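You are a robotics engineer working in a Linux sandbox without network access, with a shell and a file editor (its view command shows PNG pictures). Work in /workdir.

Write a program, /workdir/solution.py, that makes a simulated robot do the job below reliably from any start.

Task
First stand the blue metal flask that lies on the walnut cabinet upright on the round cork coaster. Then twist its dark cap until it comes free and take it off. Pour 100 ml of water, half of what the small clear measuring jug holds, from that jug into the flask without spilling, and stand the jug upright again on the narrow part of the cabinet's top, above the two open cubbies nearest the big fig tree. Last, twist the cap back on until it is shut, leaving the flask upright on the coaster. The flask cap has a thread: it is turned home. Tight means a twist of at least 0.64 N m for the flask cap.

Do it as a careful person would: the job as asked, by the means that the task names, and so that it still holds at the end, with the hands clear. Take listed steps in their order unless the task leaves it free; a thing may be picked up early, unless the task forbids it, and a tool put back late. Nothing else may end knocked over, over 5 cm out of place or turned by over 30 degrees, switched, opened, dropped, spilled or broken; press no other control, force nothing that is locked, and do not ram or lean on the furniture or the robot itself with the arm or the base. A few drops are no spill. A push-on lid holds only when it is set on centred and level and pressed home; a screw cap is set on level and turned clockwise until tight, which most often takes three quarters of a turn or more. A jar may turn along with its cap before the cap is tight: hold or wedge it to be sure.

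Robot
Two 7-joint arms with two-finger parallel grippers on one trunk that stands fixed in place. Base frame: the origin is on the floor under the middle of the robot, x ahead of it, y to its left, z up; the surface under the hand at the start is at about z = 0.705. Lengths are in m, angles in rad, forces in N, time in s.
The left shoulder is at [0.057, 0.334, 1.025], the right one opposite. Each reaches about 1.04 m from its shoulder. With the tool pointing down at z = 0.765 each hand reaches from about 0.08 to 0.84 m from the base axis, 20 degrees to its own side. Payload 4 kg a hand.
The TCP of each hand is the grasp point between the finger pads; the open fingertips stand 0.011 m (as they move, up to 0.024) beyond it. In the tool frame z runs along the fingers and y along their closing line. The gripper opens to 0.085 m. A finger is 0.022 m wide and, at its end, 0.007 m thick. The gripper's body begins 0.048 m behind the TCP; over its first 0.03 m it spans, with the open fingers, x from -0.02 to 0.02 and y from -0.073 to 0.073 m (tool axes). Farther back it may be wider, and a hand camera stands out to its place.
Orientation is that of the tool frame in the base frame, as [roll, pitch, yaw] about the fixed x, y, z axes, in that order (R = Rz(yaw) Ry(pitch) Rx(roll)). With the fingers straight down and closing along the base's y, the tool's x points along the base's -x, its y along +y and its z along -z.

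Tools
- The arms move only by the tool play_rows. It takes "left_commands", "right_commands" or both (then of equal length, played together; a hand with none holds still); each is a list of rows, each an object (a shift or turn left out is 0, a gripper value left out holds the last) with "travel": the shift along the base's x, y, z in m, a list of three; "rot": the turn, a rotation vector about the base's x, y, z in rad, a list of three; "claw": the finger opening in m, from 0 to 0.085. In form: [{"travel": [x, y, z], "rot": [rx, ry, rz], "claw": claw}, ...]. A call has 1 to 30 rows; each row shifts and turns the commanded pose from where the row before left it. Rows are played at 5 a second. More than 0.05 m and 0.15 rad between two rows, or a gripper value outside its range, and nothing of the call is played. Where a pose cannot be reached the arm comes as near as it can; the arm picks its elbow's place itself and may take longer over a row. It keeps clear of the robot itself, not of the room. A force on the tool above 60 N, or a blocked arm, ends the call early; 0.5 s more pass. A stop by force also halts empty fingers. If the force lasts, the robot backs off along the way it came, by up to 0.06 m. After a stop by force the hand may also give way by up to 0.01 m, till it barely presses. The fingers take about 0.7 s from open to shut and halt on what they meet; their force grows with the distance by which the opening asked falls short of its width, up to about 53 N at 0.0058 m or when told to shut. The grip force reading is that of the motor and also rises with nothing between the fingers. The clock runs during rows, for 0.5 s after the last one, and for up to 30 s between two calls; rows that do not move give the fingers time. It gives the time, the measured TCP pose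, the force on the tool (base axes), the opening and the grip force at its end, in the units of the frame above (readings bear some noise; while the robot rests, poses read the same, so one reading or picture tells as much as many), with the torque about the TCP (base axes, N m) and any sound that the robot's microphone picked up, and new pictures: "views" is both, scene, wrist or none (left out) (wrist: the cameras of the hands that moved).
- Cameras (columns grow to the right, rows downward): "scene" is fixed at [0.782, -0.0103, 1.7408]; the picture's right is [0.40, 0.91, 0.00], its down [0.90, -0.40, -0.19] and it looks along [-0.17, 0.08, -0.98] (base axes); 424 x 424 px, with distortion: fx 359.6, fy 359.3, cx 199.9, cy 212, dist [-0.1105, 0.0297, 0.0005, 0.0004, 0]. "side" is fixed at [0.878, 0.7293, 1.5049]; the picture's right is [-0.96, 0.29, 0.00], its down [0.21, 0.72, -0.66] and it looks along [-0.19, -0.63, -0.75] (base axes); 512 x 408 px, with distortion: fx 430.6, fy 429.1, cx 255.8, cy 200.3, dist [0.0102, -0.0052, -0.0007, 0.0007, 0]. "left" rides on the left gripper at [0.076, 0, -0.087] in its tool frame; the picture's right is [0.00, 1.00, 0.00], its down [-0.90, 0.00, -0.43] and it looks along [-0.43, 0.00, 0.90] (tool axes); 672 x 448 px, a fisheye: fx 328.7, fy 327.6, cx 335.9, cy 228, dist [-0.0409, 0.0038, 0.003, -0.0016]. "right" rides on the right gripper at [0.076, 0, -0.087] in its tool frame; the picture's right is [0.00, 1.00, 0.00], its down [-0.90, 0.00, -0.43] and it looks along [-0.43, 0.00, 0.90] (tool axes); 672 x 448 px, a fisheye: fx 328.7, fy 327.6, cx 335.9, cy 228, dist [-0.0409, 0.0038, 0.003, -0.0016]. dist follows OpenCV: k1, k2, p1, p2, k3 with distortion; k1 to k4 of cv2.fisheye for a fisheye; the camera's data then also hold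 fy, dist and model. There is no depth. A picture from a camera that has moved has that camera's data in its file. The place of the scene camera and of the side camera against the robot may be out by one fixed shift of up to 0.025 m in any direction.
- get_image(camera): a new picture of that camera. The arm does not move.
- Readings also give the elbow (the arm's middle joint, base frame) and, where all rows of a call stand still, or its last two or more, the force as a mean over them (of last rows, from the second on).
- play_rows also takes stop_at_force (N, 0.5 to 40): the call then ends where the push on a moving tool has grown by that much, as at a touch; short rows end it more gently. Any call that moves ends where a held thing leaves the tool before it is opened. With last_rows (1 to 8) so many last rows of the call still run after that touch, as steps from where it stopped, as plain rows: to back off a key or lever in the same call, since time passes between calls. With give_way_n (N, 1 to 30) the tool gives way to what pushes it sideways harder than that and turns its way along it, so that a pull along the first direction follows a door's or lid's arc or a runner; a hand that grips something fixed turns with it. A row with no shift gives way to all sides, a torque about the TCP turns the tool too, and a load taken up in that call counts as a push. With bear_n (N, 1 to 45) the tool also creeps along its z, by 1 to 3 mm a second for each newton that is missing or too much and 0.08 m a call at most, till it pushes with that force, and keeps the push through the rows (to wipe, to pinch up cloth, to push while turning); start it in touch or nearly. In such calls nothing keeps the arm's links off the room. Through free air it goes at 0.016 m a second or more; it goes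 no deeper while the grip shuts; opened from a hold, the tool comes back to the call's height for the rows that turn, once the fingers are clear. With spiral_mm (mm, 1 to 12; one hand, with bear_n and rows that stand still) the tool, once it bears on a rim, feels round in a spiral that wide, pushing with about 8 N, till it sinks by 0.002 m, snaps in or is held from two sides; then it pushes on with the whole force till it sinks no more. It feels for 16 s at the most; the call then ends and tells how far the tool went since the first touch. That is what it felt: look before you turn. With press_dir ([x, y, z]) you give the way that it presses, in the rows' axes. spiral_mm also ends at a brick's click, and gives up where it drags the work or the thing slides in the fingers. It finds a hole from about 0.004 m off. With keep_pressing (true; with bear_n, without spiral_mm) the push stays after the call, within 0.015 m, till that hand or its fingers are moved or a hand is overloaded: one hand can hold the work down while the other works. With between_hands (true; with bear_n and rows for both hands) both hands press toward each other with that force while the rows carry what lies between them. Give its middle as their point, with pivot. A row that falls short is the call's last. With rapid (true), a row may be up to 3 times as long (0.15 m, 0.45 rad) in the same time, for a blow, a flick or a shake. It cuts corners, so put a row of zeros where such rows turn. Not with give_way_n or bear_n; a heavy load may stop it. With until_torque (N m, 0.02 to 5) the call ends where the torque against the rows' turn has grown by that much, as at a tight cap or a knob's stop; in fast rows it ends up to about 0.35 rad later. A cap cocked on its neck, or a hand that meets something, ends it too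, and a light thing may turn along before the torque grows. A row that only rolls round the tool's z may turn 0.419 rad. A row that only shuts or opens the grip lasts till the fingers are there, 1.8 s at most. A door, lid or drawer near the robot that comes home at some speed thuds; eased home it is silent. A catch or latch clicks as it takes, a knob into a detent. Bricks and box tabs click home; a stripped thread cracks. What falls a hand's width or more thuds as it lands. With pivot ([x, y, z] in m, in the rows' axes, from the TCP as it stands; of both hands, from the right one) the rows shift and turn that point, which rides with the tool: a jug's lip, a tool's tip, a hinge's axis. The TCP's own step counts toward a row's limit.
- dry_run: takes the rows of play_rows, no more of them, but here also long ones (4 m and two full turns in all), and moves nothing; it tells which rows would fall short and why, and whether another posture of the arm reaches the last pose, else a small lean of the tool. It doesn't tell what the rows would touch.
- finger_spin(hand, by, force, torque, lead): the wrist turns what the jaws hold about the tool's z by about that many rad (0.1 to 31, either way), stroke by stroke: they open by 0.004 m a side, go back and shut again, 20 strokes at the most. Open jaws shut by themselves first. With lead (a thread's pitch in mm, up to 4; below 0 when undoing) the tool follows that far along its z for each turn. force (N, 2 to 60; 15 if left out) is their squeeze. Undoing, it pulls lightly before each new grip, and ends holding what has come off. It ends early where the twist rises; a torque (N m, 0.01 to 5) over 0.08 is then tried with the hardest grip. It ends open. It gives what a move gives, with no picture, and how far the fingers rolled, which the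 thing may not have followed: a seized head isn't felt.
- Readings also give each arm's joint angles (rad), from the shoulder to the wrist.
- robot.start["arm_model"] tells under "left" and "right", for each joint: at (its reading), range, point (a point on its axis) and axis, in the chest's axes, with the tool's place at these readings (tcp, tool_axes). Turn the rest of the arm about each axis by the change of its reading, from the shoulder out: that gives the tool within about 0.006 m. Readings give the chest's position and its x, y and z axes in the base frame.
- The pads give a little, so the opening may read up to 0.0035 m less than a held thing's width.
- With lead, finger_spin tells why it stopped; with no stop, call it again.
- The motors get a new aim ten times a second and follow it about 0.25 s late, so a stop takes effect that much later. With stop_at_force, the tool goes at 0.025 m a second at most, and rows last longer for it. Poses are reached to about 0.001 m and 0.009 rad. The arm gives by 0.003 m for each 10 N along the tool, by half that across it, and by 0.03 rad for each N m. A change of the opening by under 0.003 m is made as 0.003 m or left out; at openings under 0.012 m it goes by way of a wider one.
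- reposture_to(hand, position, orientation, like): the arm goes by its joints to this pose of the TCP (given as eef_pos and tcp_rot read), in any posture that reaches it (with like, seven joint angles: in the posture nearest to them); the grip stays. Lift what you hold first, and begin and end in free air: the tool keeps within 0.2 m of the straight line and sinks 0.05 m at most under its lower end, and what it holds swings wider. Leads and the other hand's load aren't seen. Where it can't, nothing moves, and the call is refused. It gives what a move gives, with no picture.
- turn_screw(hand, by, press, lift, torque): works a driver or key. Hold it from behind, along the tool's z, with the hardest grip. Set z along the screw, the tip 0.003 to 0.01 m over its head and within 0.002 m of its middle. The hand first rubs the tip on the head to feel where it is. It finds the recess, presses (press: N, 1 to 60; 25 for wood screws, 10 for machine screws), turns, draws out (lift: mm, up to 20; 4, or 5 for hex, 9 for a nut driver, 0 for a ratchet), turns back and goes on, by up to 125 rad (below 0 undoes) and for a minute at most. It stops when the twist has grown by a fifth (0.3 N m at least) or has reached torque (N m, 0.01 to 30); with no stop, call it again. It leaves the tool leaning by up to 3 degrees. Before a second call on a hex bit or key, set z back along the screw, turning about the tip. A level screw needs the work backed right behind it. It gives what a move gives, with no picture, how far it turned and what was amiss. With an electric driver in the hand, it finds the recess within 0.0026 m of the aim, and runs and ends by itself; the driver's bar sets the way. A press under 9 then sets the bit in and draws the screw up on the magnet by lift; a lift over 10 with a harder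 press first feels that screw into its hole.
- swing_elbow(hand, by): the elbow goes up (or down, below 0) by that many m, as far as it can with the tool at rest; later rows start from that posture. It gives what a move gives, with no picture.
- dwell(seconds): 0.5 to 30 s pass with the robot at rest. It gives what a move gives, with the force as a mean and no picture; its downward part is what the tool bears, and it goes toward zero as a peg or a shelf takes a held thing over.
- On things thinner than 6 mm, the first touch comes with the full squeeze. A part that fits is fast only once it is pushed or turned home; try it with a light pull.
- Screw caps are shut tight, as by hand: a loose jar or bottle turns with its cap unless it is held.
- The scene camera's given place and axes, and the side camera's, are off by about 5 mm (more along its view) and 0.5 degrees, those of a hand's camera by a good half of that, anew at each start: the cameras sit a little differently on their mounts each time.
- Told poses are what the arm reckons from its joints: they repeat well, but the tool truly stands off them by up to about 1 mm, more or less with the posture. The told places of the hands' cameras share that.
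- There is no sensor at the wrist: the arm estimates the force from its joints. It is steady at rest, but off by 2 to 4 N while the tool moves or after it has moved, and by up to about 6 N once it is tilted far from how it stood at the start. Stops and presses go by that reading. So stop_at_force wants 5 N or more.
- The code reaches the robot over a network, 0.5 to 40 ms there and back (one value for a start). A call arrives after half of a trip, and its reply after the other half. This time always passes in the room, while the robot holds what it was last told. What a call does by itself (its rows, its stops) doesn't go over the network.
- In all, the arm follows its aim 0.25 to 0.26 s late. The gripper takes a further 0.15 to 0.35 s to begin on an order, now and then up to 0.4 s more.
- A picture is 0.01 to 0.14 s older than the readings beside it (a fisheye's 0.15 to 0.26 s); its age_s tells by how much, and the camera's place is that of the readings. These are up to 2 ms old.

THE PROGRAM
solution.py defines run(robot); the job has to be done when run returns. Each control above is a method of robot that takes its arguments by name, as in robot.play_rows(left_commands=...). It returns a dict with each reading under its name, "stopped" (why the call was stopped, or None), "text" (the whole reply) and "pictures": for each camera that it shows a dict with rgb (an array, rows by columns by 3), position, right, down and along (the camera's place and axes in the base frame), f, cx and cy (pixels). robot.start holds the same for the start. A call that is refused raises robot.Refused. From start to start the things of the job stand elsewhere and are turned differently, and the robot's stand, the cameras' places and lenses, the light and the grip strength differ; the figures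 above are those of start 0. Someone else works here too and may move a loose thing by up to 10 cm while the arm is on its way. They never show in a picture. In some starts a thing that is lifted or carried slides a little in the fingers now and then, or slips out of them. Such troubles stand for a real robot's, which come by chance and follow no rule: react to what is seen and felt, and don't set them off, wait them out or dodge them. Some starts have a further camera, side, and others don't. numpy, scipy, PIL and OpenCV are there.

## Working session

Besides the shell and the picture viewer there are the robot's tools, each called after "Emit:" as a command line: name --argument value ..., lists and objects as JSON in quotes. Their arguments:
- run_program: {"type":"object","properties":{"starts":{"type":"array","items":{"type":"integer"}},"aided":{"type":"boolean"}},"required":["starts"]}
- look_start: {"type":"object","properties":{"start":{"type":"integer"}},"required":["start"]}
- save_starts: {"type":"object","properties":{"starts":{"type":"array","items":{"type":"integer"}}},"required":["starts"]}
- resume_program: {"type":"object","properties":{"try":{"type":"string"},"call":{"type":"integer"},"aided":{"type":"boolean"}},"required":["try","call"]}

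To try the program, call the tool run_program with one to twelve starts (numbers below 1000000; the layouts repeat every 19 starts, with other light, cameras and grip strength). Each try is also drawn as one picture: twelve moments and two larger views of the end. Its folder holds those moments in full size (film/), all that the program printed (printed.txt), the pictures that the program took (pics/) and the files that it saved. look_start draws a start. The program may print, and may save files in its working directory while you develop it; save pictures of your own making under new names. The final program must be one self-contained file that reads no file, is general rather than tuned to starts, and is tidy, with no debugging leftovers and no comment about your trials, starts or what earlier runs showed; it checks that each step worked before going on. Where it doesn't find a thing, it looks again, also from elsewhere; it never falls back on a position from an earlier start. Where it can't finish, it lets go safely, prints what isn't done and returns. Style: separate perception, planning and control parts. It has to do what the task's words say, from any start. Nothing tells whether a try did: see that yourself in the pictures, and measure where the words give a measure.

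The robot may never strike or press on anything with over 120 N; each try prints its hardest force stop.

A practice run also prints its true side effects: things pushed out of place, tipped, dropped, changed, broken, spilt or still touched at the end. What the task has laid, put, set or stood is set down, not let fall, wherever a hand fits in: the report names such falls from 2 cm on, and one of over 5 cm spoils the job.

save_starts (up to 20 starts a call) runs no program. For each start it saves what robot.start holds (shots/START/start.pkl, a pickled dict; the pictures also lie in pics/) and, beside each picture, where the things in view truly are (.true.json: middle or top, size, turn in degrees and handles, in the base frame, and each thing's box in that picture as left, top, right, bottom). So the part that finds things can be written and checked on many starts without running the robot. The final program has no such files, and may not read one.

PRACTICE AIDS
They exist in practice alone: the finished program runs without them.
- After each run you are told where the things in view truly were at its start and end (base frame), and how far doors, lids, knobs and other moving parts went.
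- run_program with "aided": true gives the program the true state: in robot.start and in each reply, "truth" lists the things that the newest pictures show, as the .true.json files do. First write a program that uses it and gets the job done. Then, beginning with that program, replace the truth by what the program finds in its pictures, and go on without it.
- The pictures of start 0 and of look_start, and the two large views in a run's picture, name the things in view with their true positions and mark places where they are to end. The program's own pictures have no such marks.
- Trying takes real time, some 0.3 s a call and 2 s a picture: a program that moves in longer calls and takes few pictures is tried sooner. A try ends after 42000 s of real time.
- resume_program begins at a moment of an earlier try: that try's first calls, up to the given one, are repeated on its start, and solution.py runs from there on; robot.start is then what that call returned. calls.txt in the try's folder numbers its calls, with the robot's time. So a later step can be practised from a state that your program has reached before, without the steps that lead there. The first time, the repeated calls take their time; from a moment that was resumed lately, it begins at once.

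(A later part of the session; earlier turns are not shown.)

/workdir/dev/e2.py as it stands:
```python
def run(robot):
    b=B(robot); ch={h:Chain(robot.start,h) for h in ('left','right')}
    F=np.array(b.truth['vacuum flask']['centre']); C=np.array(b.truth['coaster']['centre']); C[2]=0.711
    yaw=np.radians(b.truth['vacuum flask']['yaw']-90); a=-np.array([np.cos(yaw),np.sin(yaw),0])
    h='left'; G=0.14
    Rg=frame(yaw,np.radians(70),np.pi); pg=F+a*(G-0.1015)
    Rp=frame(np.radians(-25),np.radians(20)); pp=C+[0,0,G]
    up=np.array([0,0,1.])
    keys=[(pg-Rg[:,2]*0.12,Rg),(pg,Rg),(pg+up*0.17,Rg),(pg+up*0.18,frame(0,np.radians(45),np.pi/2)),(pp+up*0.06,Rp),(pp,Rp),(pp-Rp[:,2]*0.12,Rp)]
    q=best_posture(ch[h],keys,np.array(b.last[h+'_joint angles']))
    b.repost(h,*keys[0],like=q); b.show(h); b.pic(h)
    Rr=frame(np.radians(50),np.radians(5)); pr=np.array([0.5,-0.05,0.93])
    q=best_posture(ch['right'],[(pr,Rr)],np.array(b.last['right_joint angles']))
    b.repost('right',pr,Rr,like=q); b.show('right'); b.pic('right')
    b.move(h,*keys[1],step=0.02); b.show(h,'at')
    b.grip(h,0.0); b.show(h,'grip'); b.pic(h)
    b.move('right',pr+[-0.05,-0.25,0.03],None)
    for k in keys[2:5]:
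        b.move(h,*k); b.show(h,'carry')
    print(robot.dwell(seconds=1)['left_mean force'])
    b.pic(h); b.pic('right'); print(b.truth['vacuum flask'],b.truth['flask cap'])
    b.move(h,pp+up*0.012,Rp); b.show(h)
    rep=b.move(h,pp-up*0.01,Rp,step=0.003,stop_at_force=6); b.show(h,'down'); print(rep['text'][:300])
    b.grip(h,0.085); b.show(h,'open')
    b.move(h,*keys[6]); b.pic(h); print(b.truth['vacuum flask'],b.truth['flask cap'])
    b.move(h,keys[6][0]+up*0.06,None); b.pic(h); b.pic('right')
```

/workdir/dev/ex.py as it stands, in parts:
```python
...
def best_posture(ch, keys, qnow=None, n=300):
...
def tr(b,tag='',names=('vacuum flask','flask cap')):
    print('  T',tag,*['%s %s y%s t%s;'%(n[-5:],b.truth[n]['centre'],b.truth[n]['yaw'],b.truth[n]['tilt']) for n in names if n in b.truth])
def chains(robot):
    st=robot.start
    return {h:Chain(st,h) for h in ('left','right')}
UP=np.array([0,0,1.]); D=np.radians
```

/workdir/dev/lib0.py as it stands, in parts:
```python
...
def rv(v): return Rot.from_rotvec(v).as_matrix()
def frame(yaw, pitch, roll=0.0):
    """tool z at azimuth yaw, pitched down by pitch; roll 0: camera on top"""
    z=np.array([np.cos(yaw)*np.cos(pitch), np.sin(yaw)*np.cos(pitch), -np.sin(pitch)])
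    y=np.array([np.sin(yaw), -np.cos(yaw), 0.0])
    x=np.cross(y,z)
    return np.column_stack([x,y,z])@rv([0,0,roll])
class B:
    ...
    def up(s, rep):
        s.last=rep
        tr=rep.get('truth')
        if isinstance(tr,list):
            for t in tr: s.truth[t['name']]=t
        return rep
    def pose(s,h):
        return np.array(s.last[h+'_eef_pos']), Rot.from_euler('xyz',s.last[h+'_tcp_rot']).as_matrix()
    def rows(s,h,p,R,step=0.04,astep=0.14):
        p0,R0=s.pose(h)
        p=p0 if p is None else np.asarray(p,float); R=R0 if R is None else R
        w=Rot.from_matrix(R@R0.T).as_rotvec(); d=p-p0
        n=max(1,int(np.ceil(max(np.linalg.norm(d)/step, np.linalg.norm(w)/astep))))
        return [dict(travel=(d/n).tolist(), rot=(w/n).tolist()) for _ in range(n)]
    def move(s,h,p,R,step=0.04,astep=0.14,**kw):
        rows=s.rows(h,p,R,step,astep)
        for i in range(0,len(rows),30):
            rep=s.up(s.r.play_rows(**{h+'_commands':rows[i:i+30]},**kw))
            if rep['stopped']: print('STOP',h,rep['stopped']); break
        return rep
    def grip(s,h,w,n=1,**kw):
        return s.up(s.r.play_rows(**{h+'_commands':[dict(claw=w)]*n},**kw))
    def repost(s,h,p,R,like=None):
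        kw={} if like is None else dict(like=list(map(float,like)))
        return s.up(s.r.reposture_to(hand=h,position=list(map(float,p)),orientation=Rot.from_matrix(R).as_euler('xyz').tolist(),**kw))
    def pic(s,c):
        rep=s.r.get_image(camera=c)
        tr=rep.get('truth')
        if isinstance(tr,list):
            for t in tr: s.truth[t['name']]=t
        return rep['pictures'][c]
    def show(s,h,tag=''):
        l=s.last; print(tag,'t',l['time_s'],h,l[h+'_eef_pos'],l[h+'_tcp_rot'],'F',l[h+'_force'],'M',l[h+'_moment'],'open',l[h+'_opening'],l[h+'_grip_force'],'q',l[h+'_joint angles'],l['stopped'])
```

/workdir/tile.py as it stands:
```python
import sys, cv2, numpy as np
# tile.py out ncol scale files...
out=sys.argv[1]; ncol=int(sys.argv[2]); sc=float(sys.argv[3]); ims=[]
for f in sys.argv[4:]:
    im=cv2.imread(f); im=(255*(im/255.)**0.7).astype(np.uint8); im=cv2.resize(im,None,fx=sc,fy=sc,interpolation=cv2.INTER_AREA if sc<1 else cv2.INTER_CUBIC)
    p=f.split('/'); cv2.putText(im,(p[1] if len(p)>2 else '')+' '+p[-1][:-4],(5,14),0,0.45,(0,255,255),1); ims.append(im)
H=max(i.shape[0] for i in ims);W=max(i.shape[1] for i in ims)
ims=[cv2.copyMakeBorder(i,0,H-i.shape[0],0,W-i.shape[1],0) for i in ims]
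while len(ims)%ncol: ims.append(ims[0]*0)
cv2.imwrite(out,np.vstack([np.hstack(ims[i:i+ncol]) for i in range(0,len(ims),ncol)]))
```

```bash
cd /workdir; cut -c1-150 runs/006_start0/printed.txt | head -70
```

```text
posture [-0.5798  1.0723 -1.0786  1.4871 -0.2082  0.5947  1.487 ] -> [ 0.1355  1.0099 -0.9371  1.7798 -0.9226 -1.1786  1.0332] score 0.570189384489207
[ 0.188  0.681 -0.442  2.346 -0.211 -1.103  0.323] [[0.5805 0.0606 0.9508]
 [0.5965 0.0517 0.9136]
 [0.6088 0.0434 0.8869]
 [0.6189 0.0365 0.8719]
 [0.6283 0.0331 0.8691]
 [0.6375 0.0351 0.8782]
 [0.6466 0.0448 0.8983]
 [0.6548 0.0645 0.9277]
 [0.6606 0.0957 0.964 ]]
  T  flask [0.684, 0.012, 0.813] y-106.0 t0; k cap [0.684, 0.012, 0.912] y-106.0 t0;
 t 56.6 left [0.6607, 0.0962, 1.0445] [-3.133, -1.047, -1.319] F [0.3, 0.5, 2.1] M [-0.19, 0.23, -0.21] open 0.0853 0.0 q [-0.581, 0.942, -1.103, 1.40
  T  flask [0.684, 0.012, 0.813] y-106.0 t0; k cap [0.684, 0.012, 0.912] y-106.0 t0;
at t 60.3 left [0.6829, 0.0119, 0.9143] [-3.14, -1.049, -1.309] F [0.6, 1.1, 2.6] M [-0.02, 0.28, -0.06] open 0.0853 0.1 q [-0.384, 1.176, -1.033, 1.4
  T  flask [0.684, 0.012, 0.813] y-106.0 t0; k cap [0.684, 0.012, 0.912] y-106.0 t0;
grip t 63.3 left [0.683, 0.012, 0.9148] [-3.135, -1.047, -1.316] F [2.1, 2.5, 2.2] M [-0.05, 0.05, 0.03] open 0.0655 52.5 q [-0.384, 1.175, -1.033, 1.
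 t 63.3 right [0.6819, 0.0108, 0.7663] [-3.117, -1.397, 0.239] F [-7.1, 0.4, 1.6] M [-0.27, -0.02, -0.35] open 0.0648 50.1 q [0.438, 1.354, -0.323, 1.
  T  flask [0.684, 0.011, 0.813] y-106.0 t0; k cap [0.683, 0.011, 0.912] y-106.0 t0;
   -66 [0.6811, 0.0122, 0.9148] F [-0.7, 2.1, 2.9] M [0.1, -0.01, -1.34] | F [-5.8, 0.3, 1.3] M [-0.21, 0.41, 0.76] []
  T  flask [0.681, 0.011, 0.813] y-100.0 t0; k cap [0.682, 0.011, 0.912] y-99.0 t0;
   -58 [0.6829, 0.0119, 0.9152] F [-2.7, 2.4, 3.6] M [0.04, 0.53, -1.01] | F [-2.9, 1.4, 1.3] M [-0.21, 0.16, 0.51] []
  T  flask [0.683, 0.011, 0.813] y-100.0 t1; k cap [0.684, 0.011, 0.912] y-88.0 t1;
   -49 [0.683, 0.012, 0.9153] F [-2.6, 2.2, 3.8] M [-0.45, 0.6, -0.57] | F [-3.6, 1.6, 0.9] M [0.07, 0.0, 0.14] []
  T  flask [0.683, 0.011, 0.813] y-101.0 t1; k cap [0.684, 0.011, 0.913] y-79.0 t1;
   -40 [0.6832, 0.0122, 0.9154] F [-3.0, 0.8, 3.1] M [-0.18, 0.57, -0.09] | F [-2.3, 2.2, 1.6] M [-0.1, 0.27, -0.15] []
  T  flask [0.683, 0.011, 0.813] y-101.0 t0; k cap [0.684, 0.011, 0.913] y-71.0 t0;
   -31 [0.6827, 0.0117, 0.9154] F [-6.0, 2.8, 5.3] M [-0.34, 0.77, 0.05] | F [-1.5, 2.0, 1.4] M [-0.06, 0.22, -0.11] []
  T  flask [0.683, 0.011, 0.813] y-101.0 t0; k cap [0.684, 0.011, 0.913] y-63.0 t0;
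   -22 [0.6829, 0.0112, 0.9156] F [-3.8, 1.4, 2.6] M [-0.84, 0.67, -0.33] | F [-2.6, 1.2, 2.6] M [-0.07, 0.25, -0.03] []
  T  flask [0.683, 0.011, 0.813] y-101.0 t0; k cap [0.684, 0.011, 0.913] y-54.0 t0;
   -14 [0.6825, 0.0116, 0.9157] F [-4.6, -0.2, 2.9] M [-0.58, 0.63, 0.12] | F [-1.5, 2.2, 0.9] M [0.09, -0.04, -0.01] []
  T  flask [0.683, 0.011, 0.813] y-101.0 t0; k cap [0.684, 0.011, 0.913] y-45.0 t0;
   -5 [0.6832, 0.012, 0.9157] F [-4.6, -0.5, 2.2] M [-0.29, 0.31, -0.02] | F [-2.1, 3.0, 0.9] M [0.0, 0.38, -0.07] []
  T  flask [0.683, 0.012, 0.813] y-101.0 t1; k cap [0.684, 0.012, 0.913] y-36.0 t1;
pull t 71.9 left [0.6839, 0.0123, 0.9159] [3.14, -1.047, -0.086] F [-3.9, 0.0, -1.0] M [-0.65, 0.55, -0.01] open 0.0655 51.8 q [0.131, 1.011, -0.946, 
  T  flask [0.683, 0.012, 0.813] y-101.0 t1; k cap [0.685, 0.012, 0.913] y-36.0 t1;
STOP left stopped in row 4 (left hand): the force on the tool changed by as much as was asked; the commanded pose now lies on the row's line, as far a
lift t 73.3 left [0.6848, 0.0134, 0.9236] [-3.131, -1.054, -0.096] F [-1.6, 0.7, -6.1] M [-0.41, -0.01, -0.02] open 0.0655 51.7 q [0.134, 0.99, -0.937
  T  flask [0.685, 0.014, 0.821] y-101.0 t1; k cap [0.686, 0.013, 0.921] y-36.0 t1;
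```

```bash
cd /workdir
cat > dev/e3.py <<'E'
def run(robot):
    b=B(robot); ch=chains(robot)
    C=np.array([0.683,0.012,0.711]); up=UP
    h='left'; pc=C+up*0.203; P=D(30)
    A0,A1=D(-85),D(5); n=12
    b.move(h,pc,frame(A0,P))
    for k in range(9):
        b.grip(h,0.0)
        b.up(robot.play_rows(left_commands=[dict(rot=[0,0,(A1-A0)/n],travel=[0,0,0.0008/n])]*n)); l=b.last
        print(k,l['left_eef_pos'],'F',l['left_force'],'M',l['left_moment'],'| F',l['right_force'],'M',l['right_moment'],[k for k in l if 'sound' in k and print(l[k])]); tr(b)
        b.up(robot.play_rows(left_commands=[dict(travel=[0,0,0.002])]*3+[{}]*3)); l=b.last
        print('  pull',l['left_eef_pos'],'F',l['left_force'],'| F',l['right_force'],l['right_eef_pos']); tr(b)
        if b.truth['flask cap']['centre'][2]-b.truth['vacuum flask']['centre'][2]>0.1+0.0008*k+0.004:
            b.pic(h)
            b.up(robot.play_rows(left_commands=[dict(travel=[0,0,0.005])]*10)); tr(b); b.show(h); b.pic(h); b.pic('right'); break
        b.up(robot.play_rows(left_commands=[dict(travel=[0,0,-0.002])]*3))
        b.grip(h,0.085); b.move(h,pc,frame(A0,P)); tr(b)
    b.move(h,b.pose(h)[0]-b.pose(h)[1][:,2]*0.12,None); b.pic(h)
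    b.grip('right',0.085); b.move('right',b.pose('right')[0]-b.pose('right')[1][:,2]*0.1,None)
    b.move('right',[0.60,-0.06,0.9],frame(D(40),D(30))); b.pic('right'); tr(b)
E
cat dev/lib0.py dev/kin.py dev/ex.py dev/e3.py > solution.py; sed -n 32,40p runs/006_start0/calls.txt
```

```text
32 50.3 s play_rows
33 51.5 s play_rows
34 56.6 s reposture_to
35 57.8 s play_rows
36 60.3 s play_rows
37 60.4 s get_image
38 61.5 s play_rows
39 63.3 s play_rows
40 64.3 s play_rows
```

Emit:
resume_program --try "006_start0" --call 37 --aided true

```text
start 0: the program ran to its end; ended at 139 s after 44 calls; force stops 0; side effects: flask/cap is still touched; picture: runs/007_start0/film.png
truly, at the start (base frame, m): vacuum flask middle [0.763, 0.182, 0.738], turned 96.0 degrees; coaster middle [0.683, 0.012, 0.708], turned -175.0 degrees; measuring jug middle [0.743, -0.153, 0.777], turned 179.0 degrees; narrow walnut top top [0.81, 0.168, 0.705], turned -90.0 degrees; flask cap middle [0.664, 0.172, 0.738], turned 96.0 degrees
truly, at the end (base frame, m): vacuum flask middle [0.68, 0.011, 0.812], turned -101.0 degrees; coaster middle [0.685, 0.011, 0.708], turned -175.0 degrees; measuring jug middle [0.743, -0.153, 0.777], turned 179.0 degrees; narrow walnut top top [0.81, 0.168, 0.705], turned -90.0 degrees; flask cap middle [0.58, 0.004, 1.032], turned 73.0 degrees; dark cloth middle [0.804, -0.403, 0.721], its own corners [[0.783, -0.383, 0.706], [0.733, -0.44, 0.721], [0.861, -0.51, 0.706], [0.863, -0.363, 0.706]], 37% lying open
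 M [0.05, -0.17, -0.04] []
  T  flask [0.683, 0.011, 0.813] y-101.0 t1; k cap [0.684, 0.012, 0.914] y73.0 t1;
  pull [0.6833, 0.0127, 0.9177] F [-0.9, 1.4, -8.5] | F [-5.0, 0.3, 6.7] [0.6834, 0.0117, 0.7705]
  T  flask [0.683, 0.012, 0.817] y-101.0 t1; k cap [0.684, 0.013, 0.918] y73.0 t1;
  T  flask [0.682, 0.011, 0.813] y-101.0 t1; k cap [0.684, 0.012, 0.914] y73.0 t1;
2 [0.6819, 0.0123, 0.9154] F [-2.8, 2.2, 1.1] M [-0.07, 0.38, -0.12] | F [-4.9, 2.7, 0.5] M [-0.13, 0.05, -0.33] []
  T  flask [0.682, 0.011, 0.813] y-101.0 t1; k cap [0.683, 0.012, 0.915] y164.0 t1;
  pull [0.6832, 0.0124, 0.9191] F [-1.5, 1.7, -8.0] | F [-5.8, 1.3, 5.0] [0.684, 0.0112, 0.7698]
  T  flask [0.684, 0.011, 0.816] y-101.0 t1; k cap [0.684, 0.012, 0.919] y163.0 t1;
  T  flask [0.682, 0.011, 0.813] y-101.0 t1; k cap [0.683, 0.011, 0.915] y164.0 t1;
3 [0.6824, 0.0127, 0.914] F [-2.1, 0.7, -1.0] M [-0.29, 0.38, -0.21] | F [-4.0, 3.3, 0.2] M [-0.21, -0.28, -0.16] []
  T  flask [0.682, 0.012, 0.813] y-101.0 t1; k cap [0.683, 0.013, 0.916] y-107.0 t1;
  pull [0.6831, 0.0117, 0.9176] F [-1.6, 1.7, -8.7] | F [-2.6, 1.8, 4.5] [0.6839, 0.0111, 0.7702]
  T  flask [0.683, 0.011, 0.817] y-101.0 t1; k cap [0.684, 0.012, 0.92] y-107.0 t1;
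  T  flask [0.682, 0.011, 0.813] y-101.0 t1; k cap [0.683, 0.011, 0.916] y-107.0 t1;
4 [0.6828, 0.0123, 0.9153] F [-2.6, 2.2, -0.7] M [-0.31, 0.21, -0.24] | F [-3.1, 2.5, 0.3] M [-0.05, -0.02, -0.05] []
  T  flask [0.683, 0.011, 0.813] y-101.0 t1; k cap [0.684, 0.012, 0.917] y-17.0 t1;
  pull [0.683, 0.0122, 0.9189] F [-1.2, 1.5, -9.1] | F [-4.0, 1.1, 4.9] [0.6835, 0.0114, 0.7697]
  T  flask [0.683, 0.011, 0.816] y-101.0 t1; k cap [0.684, 0.012, 0.921] y-17.0 t1;
  T  flask [0.682, 0.011, 0.813] y-101.0 t1; k cap [0.683, 0.011, 0.917] y-17.0 t1;
5 [0.6829, 0.0125, 0.9154] F [-0.6, 1.3, -0.4] M [-0.37, -0.04, -0.14] | F [-3.9, 0.4, 2.7] M [-0.18, 0.27, -0.03] []
  T  flask [0.682, 0.011, 0.813] y-101.0 t1; k cap [0.684, 0.012, 0.918] y74.0 t1;
  pull [0.6834, 0.0123, 0.9214] F [-0.1, 1.0, -1.0] | F [-4.2, 0.4, 2.6] [0.682, 0.0115, 0.7665]
  T  flask [0.682, 0.011, 0.813] y-101.0 t1; k cap [0.684, 0.012, 0.924] y74.0 t1;
  T  flask [0.682, 0.011, 0.813] y-101.0 t1; k cap [0.684, 0.012, 0.974] y73.0 t1;
 t 132.8 left [0.6831, 0.012, 0.9719] [3.122, -1.063, 0.103] F [-1.1, 1.9, -1.1] M [-0.41, -0.28, -0.19] open 0.0655 52.6 q [0.302, 0.859, -0.785, 1.651, -1.21, -1.18, 1.042] None
  T  flask [0.68, 0.011, 0.812] y-101.0 t0; k cap [0.58, 0.004, 1.032] y73.0 t1;
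```

```bash
cd /workdir; cut -c1-150 runs/007_start0/printed.txt | head -70;  python3 tile.py v/a.png 2 1 $(ls runs/007_start0/pics/*.png | tail -4)
```

```text
0 [0.6821, 0.0121, 0.9159] F [-1.9, -0.8, -0.3] M [-0.21, -0.06, 0.0] | F [-4.4, 4.4, 1.1] M [-0.21, 0.34, -0.3] []
  T  flask [0.682, 0.012, 0.813] y-100.0 t1; k cap [0.683, 0.012, 0.913] y-16.0 t1;
  pull [0.6827, 0.0119, 0.9193] F [-1.1, -0.1, -9.8] | F [-5.8, 2.4, 9.4] [0.6834, 0.0118, 0.7699]
  T  flask [0.683, 0.012, 0.816] y-101.0 t0; k cap [0.683, 0.012, 0.917] y-16.0 t0;
  T  flask [0.682, 0.011, 0.813] y-101.0 t1; k cap [0.683, 0.011, 0.913] y-16.0 t1;
1 [0.683, 0.0119, 0.9139] F [-0.4, 0.6, -1.4] M [-0.06, 0.34, 0.17] | F [-3.7, 1.2, 1.3] M [0.05, -0.17, -0.04] []
  T  flask [0.683, 0.011, 0.813] y-101.0 t1; k cap [0.684, 0.012, 0.914] y73.0 t1;
  pull [0.6833, 0.0127, 0.9177] F [-0.9, 1.4, -8.5] | F [-5.0, 0.3, 6.7] [0.6834, 0.0117, 0.7705]
  T  flask [0.683, 0.012, 0.817] y-101.0 t1; k cap [0.684, 0.013, 0.918] y73.0 t1;
  T  flask [0.682, 0.011, 0.813] y-101.0 t1; k cap [0.684, 0.012, 0.914] y73.0 t1;
2 [0.6819, 0.0123, 0.9154] F [-2.8, 2.2, 1.1] M [-0.07, 0.38, -0.12] | F [-4.9, 2.7, 0.5] M [-0.13, 0.05, -0.33] []
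  T  flask [0.682, 0.011, 0.813] y-101.0 t1; k cap [0.683, 0.012, 0.915] y164.0 t1;
  pull [0.6832, 0.0124, 0.9191] F [-1.5, 1.7, -8.0] | F [-5.8, 1.3, 5.0] [0.684, 0.0112, 0.7698]
  T  flask [0.684, 0.011, 0.816] y-101.0 t1; k cap [0.684, 0.012, 0.919] y163.0 t1;
  T  flask [0.682, 0.011, 0.813] y-101.0 t1; k cap [0.683, 0.011, 0.915] y164.0 t1;
3 [0.6824, 0.0127, 0.914] F [-2.1, 0.7, -1.0] M [-0.29, 0.38, -0.21] | F [-4.0, 3.3, 0.2] M [-0.21, -0.28, -0.16] []
  T  flask [0.682, 0.012, 0.813] y-101.0 t1; k cap [0.683, 0.013, 0.916] y-107.0 t1;
  pull [0.6831, 0.0117, 0.9176] F [-1.6, 1.7, -8.7] | F [-2.6, 1.8, 4.5] [0.6839, 0.0111, 0.7702]
  T  flask [0.683, 0.011, 0.817] y-101.0 t1; k cap [0.684, 0.012, 0.92] y-107.0 t1;
  T  flask [0.682, 0.011, 0.813] y-101.0 t1; k cap [0.683, 0.011, 0.916] y-107.0 t1;
4 [0.6828, 0.0123, 0.9153] F [-2.6, 2.2, -0.7] M [-0.31, 0.21, -0.24] | F [-3.1, 2.5, 0.3] M [-0.05, -0.02, -0.05] []
  T  flask [0.683, 0.011, 0.813] y-101.0 t1; k cap [0.684, 0.012, 0.917] y-17.0 t1;
  pull [0.683, 0.0122, 0.9189] F [-1.2, 1.5, -9.1] | F [-4.0, 1.1, 4.9] [0.6835, 0.0114, 0.7697]
  T  flask [0.683, 0.011, 0.816] y-101.0 t1; k cap [0.684, 0.012, 0.921] y-17.0 t1;
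  T  flask [0.682, 0.011, 0.813] y-101.0 t1; k cap [0.683, 0.011, 0.917] y-17.0 t1;
5 [0.6829, 0.0125, 0.9154] F [-0.6, 1.3, -0.4] M [-0.37, -0.04, -0.14] | F [-3.9, 0.4, 2.7] M [-0.18, 0.27, -0.03] []
  T  flask [0.682, 0.011, 0.813] y-101.0 t1; k cap [0.684, 0.012, 0.918] y74.0 t1;
  pull [0.6834, 0.0123, 0.9214] F [-0.1, 1.0, -1.0] | F [-4.2, 0.4, 2.6] [0.682, 0.0115, 0.7665]
  T  flask [0.682, 0.011, 0.813] y-101.0 t1; k cap [0.684, 0.012, 0.924] y74.0 t1;
  T  flask [0.682, 0.011, 0.813] y-101.0 t1; k cap [0.684, 0.012, 0.974] y73.0 t1;
 t 132.8 left [0.6831, 0.012, 0.9719] [3.122, -1.063, 0.103] F [-1.1, 1.9, -1.1] M [-0.41, -0.28, -0.19] open 0.0655 52.6 q [0.302, 0.859, -0.785, 1.6
  T  flask [0.68, 0.011, 0.812] y-101.0 t0; k cap [0.58, 0.004, 1.032] y73.0 t1;
```

View /workdir/v/a.png

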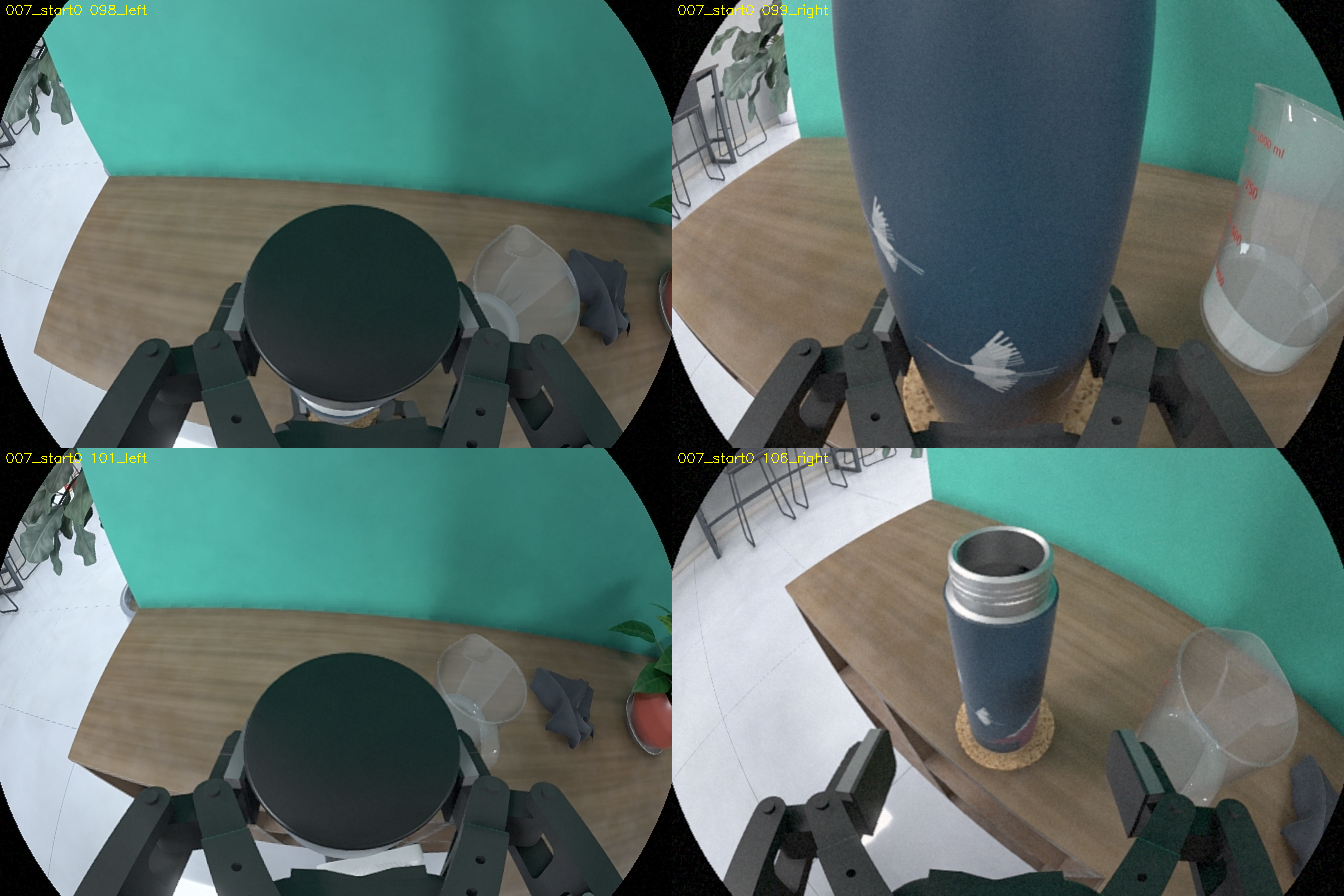

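```bash
cd /workdir
cat >> dev/ex.py <<'E'
def jugpose(lip,psi,th,LIP=np.array([0.071,0,0.145])):
    R=rv([0,0,psi])@rv([0,th,0]); return np.asarray(lip)-R@LIP,R
def comp(a,b): return a[0]+a[1]@b[0], a[1]@b[1]
def follow(b,h,poses,**kw):
    p0,R0=b.pose(h); rows=[]
    for p,R in poses:
        rows.append(dict(travel=(p-p0).tolist(),rot=Rot.from_matrix(R@R0.T).as_rotvec().tolist())); p0,R0=p,R
    for i in range(0,len(rows),30):
        rep=b.up(b.r.play_rows(**{h+'_commands':rows[i:i+30]},**kw))
        if rep['stopped']: print('STOP',rep['stopped']); break
JN=('measuring jug',)
E
cat > dev/e4.py <<'E'
def run(robot):
    b=B(robot); ch=chains(robot); h='right'
    M=np.array([0.680,0.011,0.914])
    b.move('left',[0.55,0.25,1.05],frame(D(-10),D(30)))
    b.move('left',[0.72,0.27,1.0],frame(D(-85),D(0))); b.show('left')
    J=(np.array([0.7575,-0.153,0.705]),rv([0,0,D(-1)]))
    G=(np.array([-0.095,0,0.085]),frame(D(90),D(20)))
    pg,Rg=comp(J,G); psi=D(-30); d=np.array([np.cos(psi),np.sin(psi),0])
    keys=[(pg-Rg[:,2]*0.1+UP*0.08,Rg),(pg-Rg[:,2]*0.1,Rg),(pg,Rg),(pg+UP*0.02,Rg)]
    pour=[comp(jugpose(M+UP*0.018-d*0.01,psi,D(t)),G) for t in (62,70,75,80)]
    mid=[(pg+UP*0.25,Rg),comp(jugpose(M+UP*0.13-d*0.05,psi,D(30)),G),comp(jugpose(M+UP*0.06-d*0.02,psi,D(55)),G)]
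    b.move(h,[0.55,-0.15,0.98],None)
    q=best_posture(ch[h],keys+mid+pour,np.array(b.last['right_joint angles']))
    b.repost(h,*keys[0],like=q); b.grip(h,0.035); tr(b,'',JN); b.pic(h)
    b.move(h,*keys[1]); b.pic(h); b.move(h,*keys[2],step=0.015); b.show(h); tr(b,'',JN); b.pic(h)
    b.grip(h,0.016); tr(b,'',JN); b.grip(h,0); b.show(h); tr(b,'',JN); b.pic(h)
    print(b.up(robot.dwell(seconds=1))['right_mean force'])
    b.move(h,*keys[3],step=0.01); print(b.up(robot.dwell(seconds=1))['right_mean force']); tr(b,'',JN); b.show(h); b.pic(h)
    for k in mid: b.move(h,*k,step=0.03,astep=0.1); b.show(h); tr(b,'',JN)
    b.move(h,*pour[0],step=0.015,astep=0.05); b.show(h); tr(b,'',JN); b.pic(h); b.pic('left')
    for t in range(64,80,2):
        b.move(h,*comp(jugpose(M+UP*0.018-d*0.01,psi,D(t)),G),astep=0.02); tr(b,str(t),JN)
        if t>=70: b.pic('left'); b.pic(h)
        print([b.up(robot.dwell(seconds=1))['right_mean force'][2] for _ in range(3)],b.last['right_moment'],[k for k in b.last if 'sound' in k and print(b.last[k])])
    b.move(h,*pour[0],step=0.015,astep=0.05)
    for k in mid[::-1]: b.move(h,*k,step=0.03,astep=0.1)
    b.up(robot.dwell(seconds=2)); b.pic(h); b.pic('left'); tr(b,'',JN); b.show(h)
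E
cat dev/lib0.py dev/kin.py dev/ex.py dev/e4.py > solution.py; tail -1 runs/007_start0/calls.txt
```

```text
81 139.0 s get_image
```

Emit:
resume_program --try "007_start0" --call 81 --aided true

```text
start 0: the program ran to its end; ended at 225 s after 72 calls; force stops 0; side effects: spilled 17 ml or g; pothos saucer was pushed out of place; flask/cap is still touched; measuring jug is still touched; something was spilt; picture: runs/008_start0/film.png
truly, at the start (base frame, m): vacuum flask middle [0.763, 0.182, 0.738], turned 96.0 degrees; coaster middle [0.683, 0.012, 0.708], turned -175.0 degrees; measuring jug middle [0.743, -0.153, 0.777], turned 179.0 degrees; narrow walnut top top [0.81, 0.168, 0.705], turned -90.0 degrees; flask cap middle [0.664, 0.172, 0.738], turned 96.0 degrees
truly, at the end (base frame, m): vacuum flask middle [0.68, 0.011, 0.812], turned -101.0 degrees; coaster middle [0.685, 0.011, 0.708], turned -175.0 degrees; measuring jug middle [0.742, -0.147, 1.024], turned -178.0 degrees; narrow walnut top top [0.81, 0.168, 0.705], turned -90.0 degrees; flask cap middle [0.719, 0.27, 1.002], turned -16.0 degrees; dark cloth middle [0.804, -0.403, 0.721], its own corners [[0.783, -0.383, 0.706], [0.733, -0.44, 0.721], [0.861, -0.51, 0.706], [0.863, -0.363, 0.706]], 37% lying open
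, 1.141, 1.93, -1.403, -0.698] None
  T  g jug [0.745, -0.149, 0.777] y177.0 t0;
  T  g jug [0.742, -0.149, 0.778] y177.0 t0;
 t 157.4 right [0.6602, -0.151, 0.7841] [3.119, -1.215, 1.572] F [-0.6, -1.1, 3.0] M [-0.11, -0.6, -0.03] open 0.0101 52.5 q [-0.19, 1.304, -0.007, 1.154, 1.927, -1.393, -0.677] None
  T  g jug [0.74, -0.148, 0.778] y178.0 t1;
[-0.75, -0.98, 3.64]
[-3.52, 1.0, -1.16]
  T  g jug [0.741, -0.148, 0.799] y178.0 t4;
 t 161.6 right [0.6616, -0.151, 0.8081] [-3.072, -1.22, 1.487] F [-3.5, 1.1, -1.1] M [-0.28, 0.09, -0.29] open 0.0097 52.2 q [-0.187, 1.267, -0.002, 1.152, 1.934, -1.421, -0.744] None
 t 163.7 right [0.6627, -0.1505, 1.04] [3.141, -1.218, 1.557] F [-2.9, 0.0, -1.6] M [-0.11, 0.26, -0.12] open 0.0097 52.7 q [-0.188, 0.894, -0.007, 1.145, 1.963, -1.553, -1.077] None
  T  g jug [0.742, -0.149, 1.031] y180.0 t3;
 t 167.2 right [0.4868, 0.1228, 1.0762] [-2.096, -0.951, 0.096] F [-3.0, 0.7, -2.3] M [-0.12, 0.14, -0.23] open 0.0097 52.7 q [0.302, 0.435, -0.244, 2.03, 1.042, -0.742, -1.096] None
  T  g jug [0.544, 0.093, 1.028] y151.0 t33;
 t 168.7 right [0.5381, 0.0938, 1.075] [-1.81, -0.572, -0.103] F [-2.1, -0.1, -2.1] M [-0.21, 0.1, 0.05] open 0.0097 53.2 q [0.112, 0.593, -0.278, 1.873, 1.314, -0.941, -1.609] None
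  T  g jug [0.571, 0.079, 1.002] y153.0 t57;
 t 169.9 right [0.5581, 0.0808, 1.0505] [-1.747, -0.463, -0.135] F [-3.2, -1.2, -1.1] M [-0.34, 0.05, -0.08] open 0.0097 52.9 q [0.063, 0.7, -0.281, 1.829, 1.34, -1.018, -1.662] None
  T  g jug [0.584, 0.071, 0.974] y155.0 t64;
  T 64 g jug [0.584, 0.071, 0.977] y155.0 t66;
[-2.39, -2.34, -2.27] [-0.23, 0.11, -0.26] []
  T 66 g jug [0.586, 0.07, 0.98] y155.0 t68;
[-2.12, -2.09, -2.07] [-0.24, -0.07, -0.18] []
  T 68 g jug [0.588, 0.069, 0.985] y156.0 t70;
[-2.26, -2.17, -2.12] [-0.18, 0.02, -0.21] []
  T 70 g jug [0.59, 0.068, 0.987] y157.0 t72;
[-2.87, -2.8, -2.73] [-0.18, 0.05, -0.12] []
  T 72 g jug [0.591, 0.067, 0.991] y157.0 t74;
[-0.91, -0.87, -0.84] [-0.3, -0.05, 0.09] []
  T 74 g jug [0.593, 0.067, 0.994] y158.0 t76;
[-1.12, -1.07, -1.03] [-0.26, 0.14, -0.03] []
  T 76 g jug [0.596, 0.064, 0.997] y160.0 t78;
[-1.02, -1.0, -1.02] [-0.21, 0.08, -0.18] []
  T 78 g jug [0.597, 0.064, 1.001] y163.0 t80;
[-1.92, -1.86, -1.77] [0.06, -0.07, -0.23] []
  T  g jug [0.742, -0.147, 1.024] y-178.0 t2;
 t 224.5 right [0.6624, -0.1518, 1.0394] [3.14, -1.22, 1.56] F [-3.8, 0.6, 2.1] M [-0.64, 0.05, -0.19] open 0.0097 52.6 q [-0.209, 0.899, -0.047, 1.138, 1.991, -1.541, -1.084] None
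```

```bash
cd /workdir; cut -c1-180 runs/008_start0/printed.txt | head -70; ls runs/008_start0/pics/*.png | tail -22 | xargs -n1 basename | tr '\n' ' '
```

```text
 t 144.8 left [0.7194, 0.2701, 0.9995] [-2.278, -1.565, -2.355] F [1.7, 2.8, 4.4] M [0.39, 0.07, -0.32] open 0.0652 52.1 q [-0.672, 1.649, -1.637, 0.749, 0.105, 1.415, 1.588] None
posture [-0.3311  1.1354  0.0072  1.0913  2.0321 -1.5977 -0.851 ] -> [-0.0339  0.7608 -0.3319  1.6807  1.4509 -1.1033 -2.0725] score 0.44432233894068385 trav 2.9854358826814087
  T  g jug [0.743, -0.153, 0.777] y179.0 t0;
 t 155.1 right [0.659, -0.1505, 0.7819] [-3.107, -1.22, 1.522] F [-4.1, -1.1, 1.2] M [-0.1, 0.0, -0.26] open 0.0349 0.0 q [-0.188, 1.314, -0.005, 1.141, 1.93, -1.403, -0.698] None
  T  g jug [0.745, -0.149, 0.777] y177.0 t0;
  T  g jug [0.742, -0.149, 0.778] y177.0 t0;
 t 157.4 right [0.6602, -0.151, 0.7841] [3.119, -1.215, 1.572] F [-0.6, -1.1, 3.0] M [-0.11, -0.6, -0.03] open 0.0101 52.5 q [-0.19, 1.304, -0.007, 1.154, 1.927, -1.393, -0.677] No
  T  g jug [0.74, -0.148, 0.778] y178.0 t1;
[-0.75, -0.98, 3.64]
[-3.52, 1.0, -1.16]
  T  g jug [0.741, -0.148, 0.799] y178.0 t4;
 t 161.6 right [0.6616, -0.151, 0.8081] [-3.072, -1.22, 1.487] F [-3.5, 1.1, -1.1] M [-0.28, 0.09, -0.29] open 0.0097 52.2 q [-0.187, 1.267, -0.002, 1.152, 1.934, -1.421, -0.744] N
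 t 163.7 right [0.6627, -0.1505, 1.04] [3.141, -1.218, 1.557] F [-2.9, 0.0, -1.6] M [-0.11, 0.26, -0.12] open 0.0097 52.7 q [-0.188, 0.894, -0.007, 1.145, 1.963, -1.553, -1.077] No
  T  g jug [0.742, -0.149, 1.031] y180.0 t3;
 t 167.2 right [0.4868, 0.1228, 1.0762] [-2.096, -0.951, 0.096] F [-3.0, 0.7, -2.3] M [-0.12, 0.14, -0.23] open 0.0097 52.7 q [0.302, 0.435, -0.244, 2.03, 1.042, -0.742, -1.096] No
  T  g jug [0.544, 0.093, 1.028] y151.0 t33;
 t 168.7 right [0.5381, 0.0938, 1.075] [-1.81, -0.572, -0.103] F [-2.1, -0.1, -2.1] M [-0.21, 0.1, 0.05] open 0.0097 53.2 q [0.112, 0.593, -0.278, 1.873, 1.314, -0.941, -1.609] Non
  T  g jug [0.571, 0.079, 1.002] y153.0 t57;
 t 169.9 right [0.5581, 0.0808, 1.0505] [-1.747, -0.463, -0.135] F [-3.2, -1.2, -1.1] M [-0.34, 0.05, -0.08] open 0.0097 52.9 q [0.063, 0.7, -0.281, 1.829, 1.34, -1.018, -1.662] No
  T  g jug [0.584, 0.071, 0.974] y155.0 t64;
  T 64 g jug [0.584, 0.071, 0.977] y155.0 t66;
[-2.39, -2.34, -2.27] [-0.23, 0.11, -0.26] []
  T 66 g jug [0.586, 0.07, 0.98] y155.0 t68;
[-2.12, -2.09, -2.07] [-0.24, -0.07, -0.18] []
  T 68 g jug [0.588, 0.069, 0.985] y156.0 t70;
[-2.26, -2.17, -2.12] [-0.18, 0.02, -0.21] []
  T 70 g jug [0.59, 0.068, 0.987] y157.0 t72;
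[-2.87, -2.8, -2.73] [-0.18, 0.05, -0.12] []
  T 72 g jug [0.591, 0.067, 0.991] y157.0 t74;
[-0.91, -0.87, -0.84] [-0.3, -0.05, 0.09] []
  T 74 g jug [0.593, 0.067, 0.994] y158.0 t76;
[-1.12, -1.07, -1.03] [-0.26, 0.14, -0.03] []
  T 76 g jug [0.596, 0.064, 0.997] y160.0 t78;
[-1.02, -1.0, -1.02] [-0.21, 0.08, -0.18] []
  T 78 g jug [0.597, 0.064, 1.001] y163.0 t80;
[-1.92, -1.86, -1.77] [0.06, -0.07, -0.23] []
  T  g jug [0.742, -0.147, 1.024] y-178.0 t2;
 t 224.5 right [0.6624, -0.1518, 1.0394] [3.14, -1.22, 1.56] F [-3.8, 0.6, 2.1] M [-0.64, 0.05, -0.19] open 0.0097 52.6 q [-0.209, 0.899, -0.047, 1.138, 1.991, -1.541, -1.084] None
107_right.png 114_right.png 117_right.png 119_right.png 122_right.png 127_right.png 132_right.png 133_left.png 149_left.png 150_right.png 156_left.png 157_right.png 162_left.png 163_right.png 169_left.png 170_right.png 175_left.png 176_right.png 187_right.png 188_left.png 
```

```bash
cd /workdir; cd runs/008_start0/pics; cd /workdir; P=runs/008_start0/pics; python3 tile.py v/a.png 3 0.8 $P/117_right.png $P/127_right.png $P/187_right.png $P/132_right.png $P/157_right.png $P/176_right.png $P/149_left.png $P/162_left.png $P/175_left.png
```

```text
(no output)
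```

View /workdir/v/a.png

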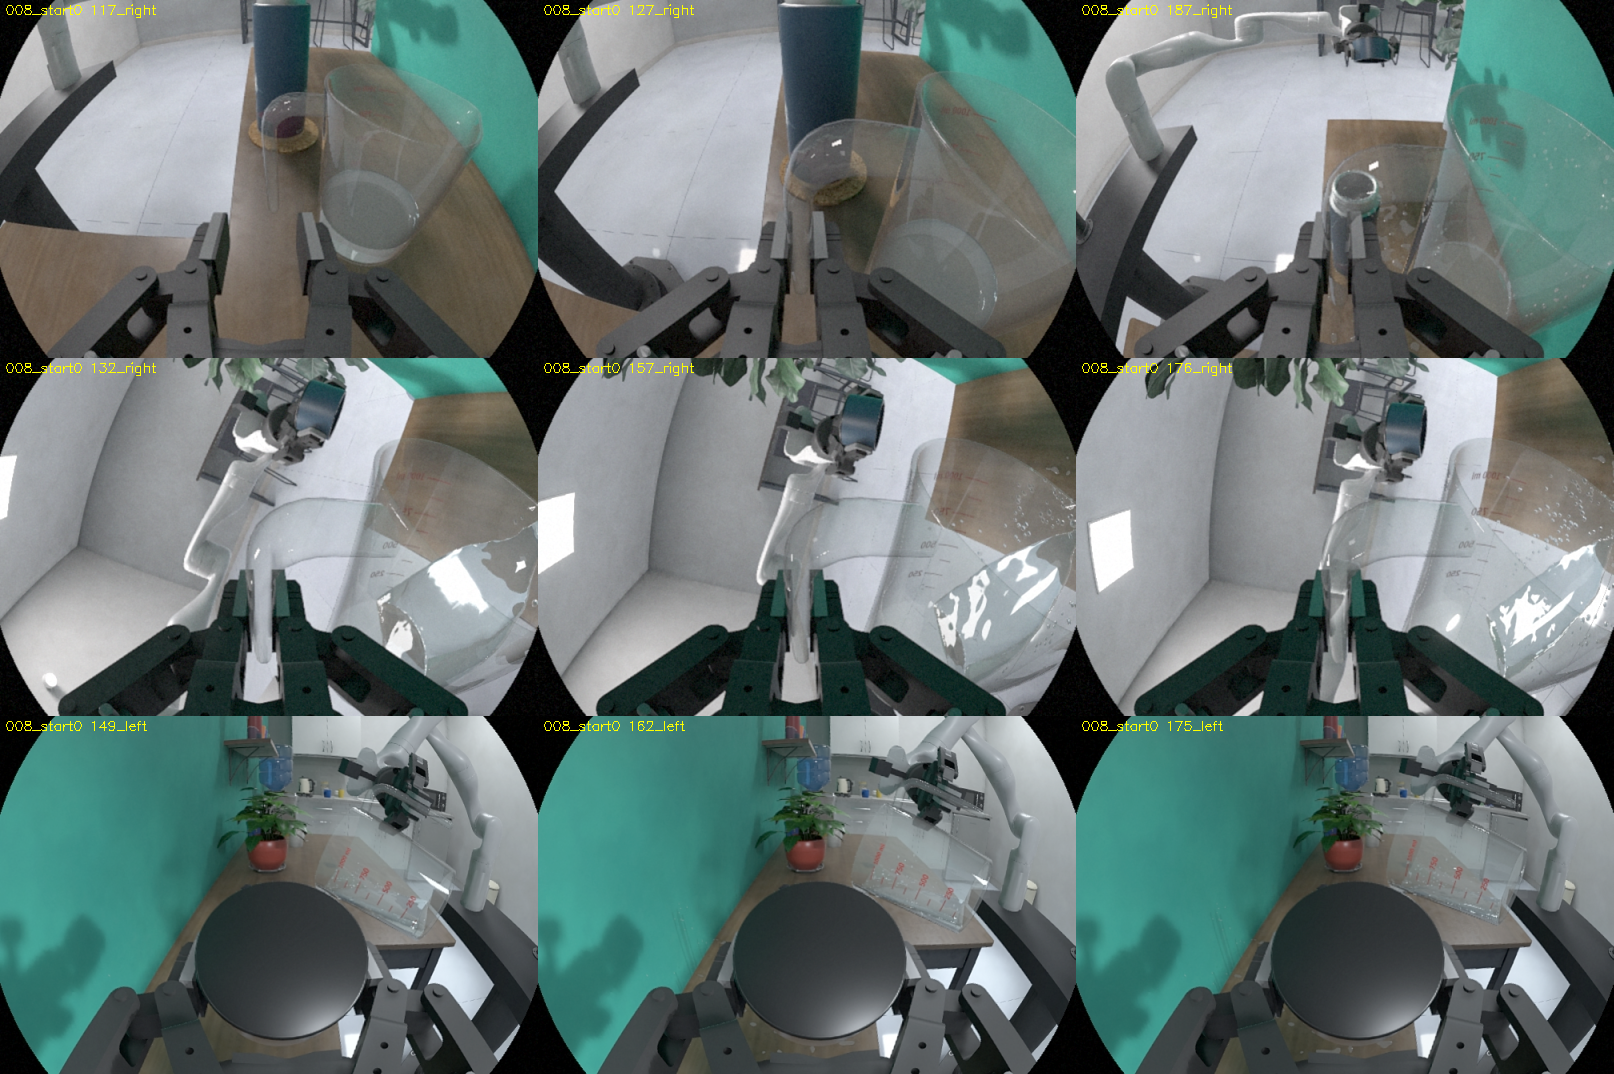

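```bash
cd /workdir; cat > crop.py <<'E'
import sys, cv2, numpy as np
# crop.py out ncol scale x0 y0 x1 y1 files...
out=sys.argv[1]; ncol=int(sys.argv[2]); sc=float(sys.argv[3]); x0,y0,x1,y1=map(int,sys.argv[4:8]); ims=[]
for f in sys.argv[8:]:
    im=cv2.imread(f)[y0:y1,x0:x1]; im=(255*(im/255.)**0.7).astype(np.uint8); im=cv2.resize(im,None,fx=sc,fy=sc,interpolation=cv2.INTER_CUBIC)
    p=f.split('/'); cv2.putText(im,(p[1] if len(p)>2 else '')+' '+p[-1][:-4],(5,14),0,0.45,(0,255,255),1); ims.append(im)
while len(ims)%ncol: ims.append(ims[0]*0)
cv2.imwrite(out,np.vstack([np.hstack(ims[i:i+ncol]) for i in range(0,len(ims),ncol)]))
E
P=runs/008_start0/pics; python3 crop.py v/a.png 2 1.5 130 100 600 448 $P/133_left.png $P/149_left.png $P/156_left.png $P/175_left.png
```

```text
(no output)
```

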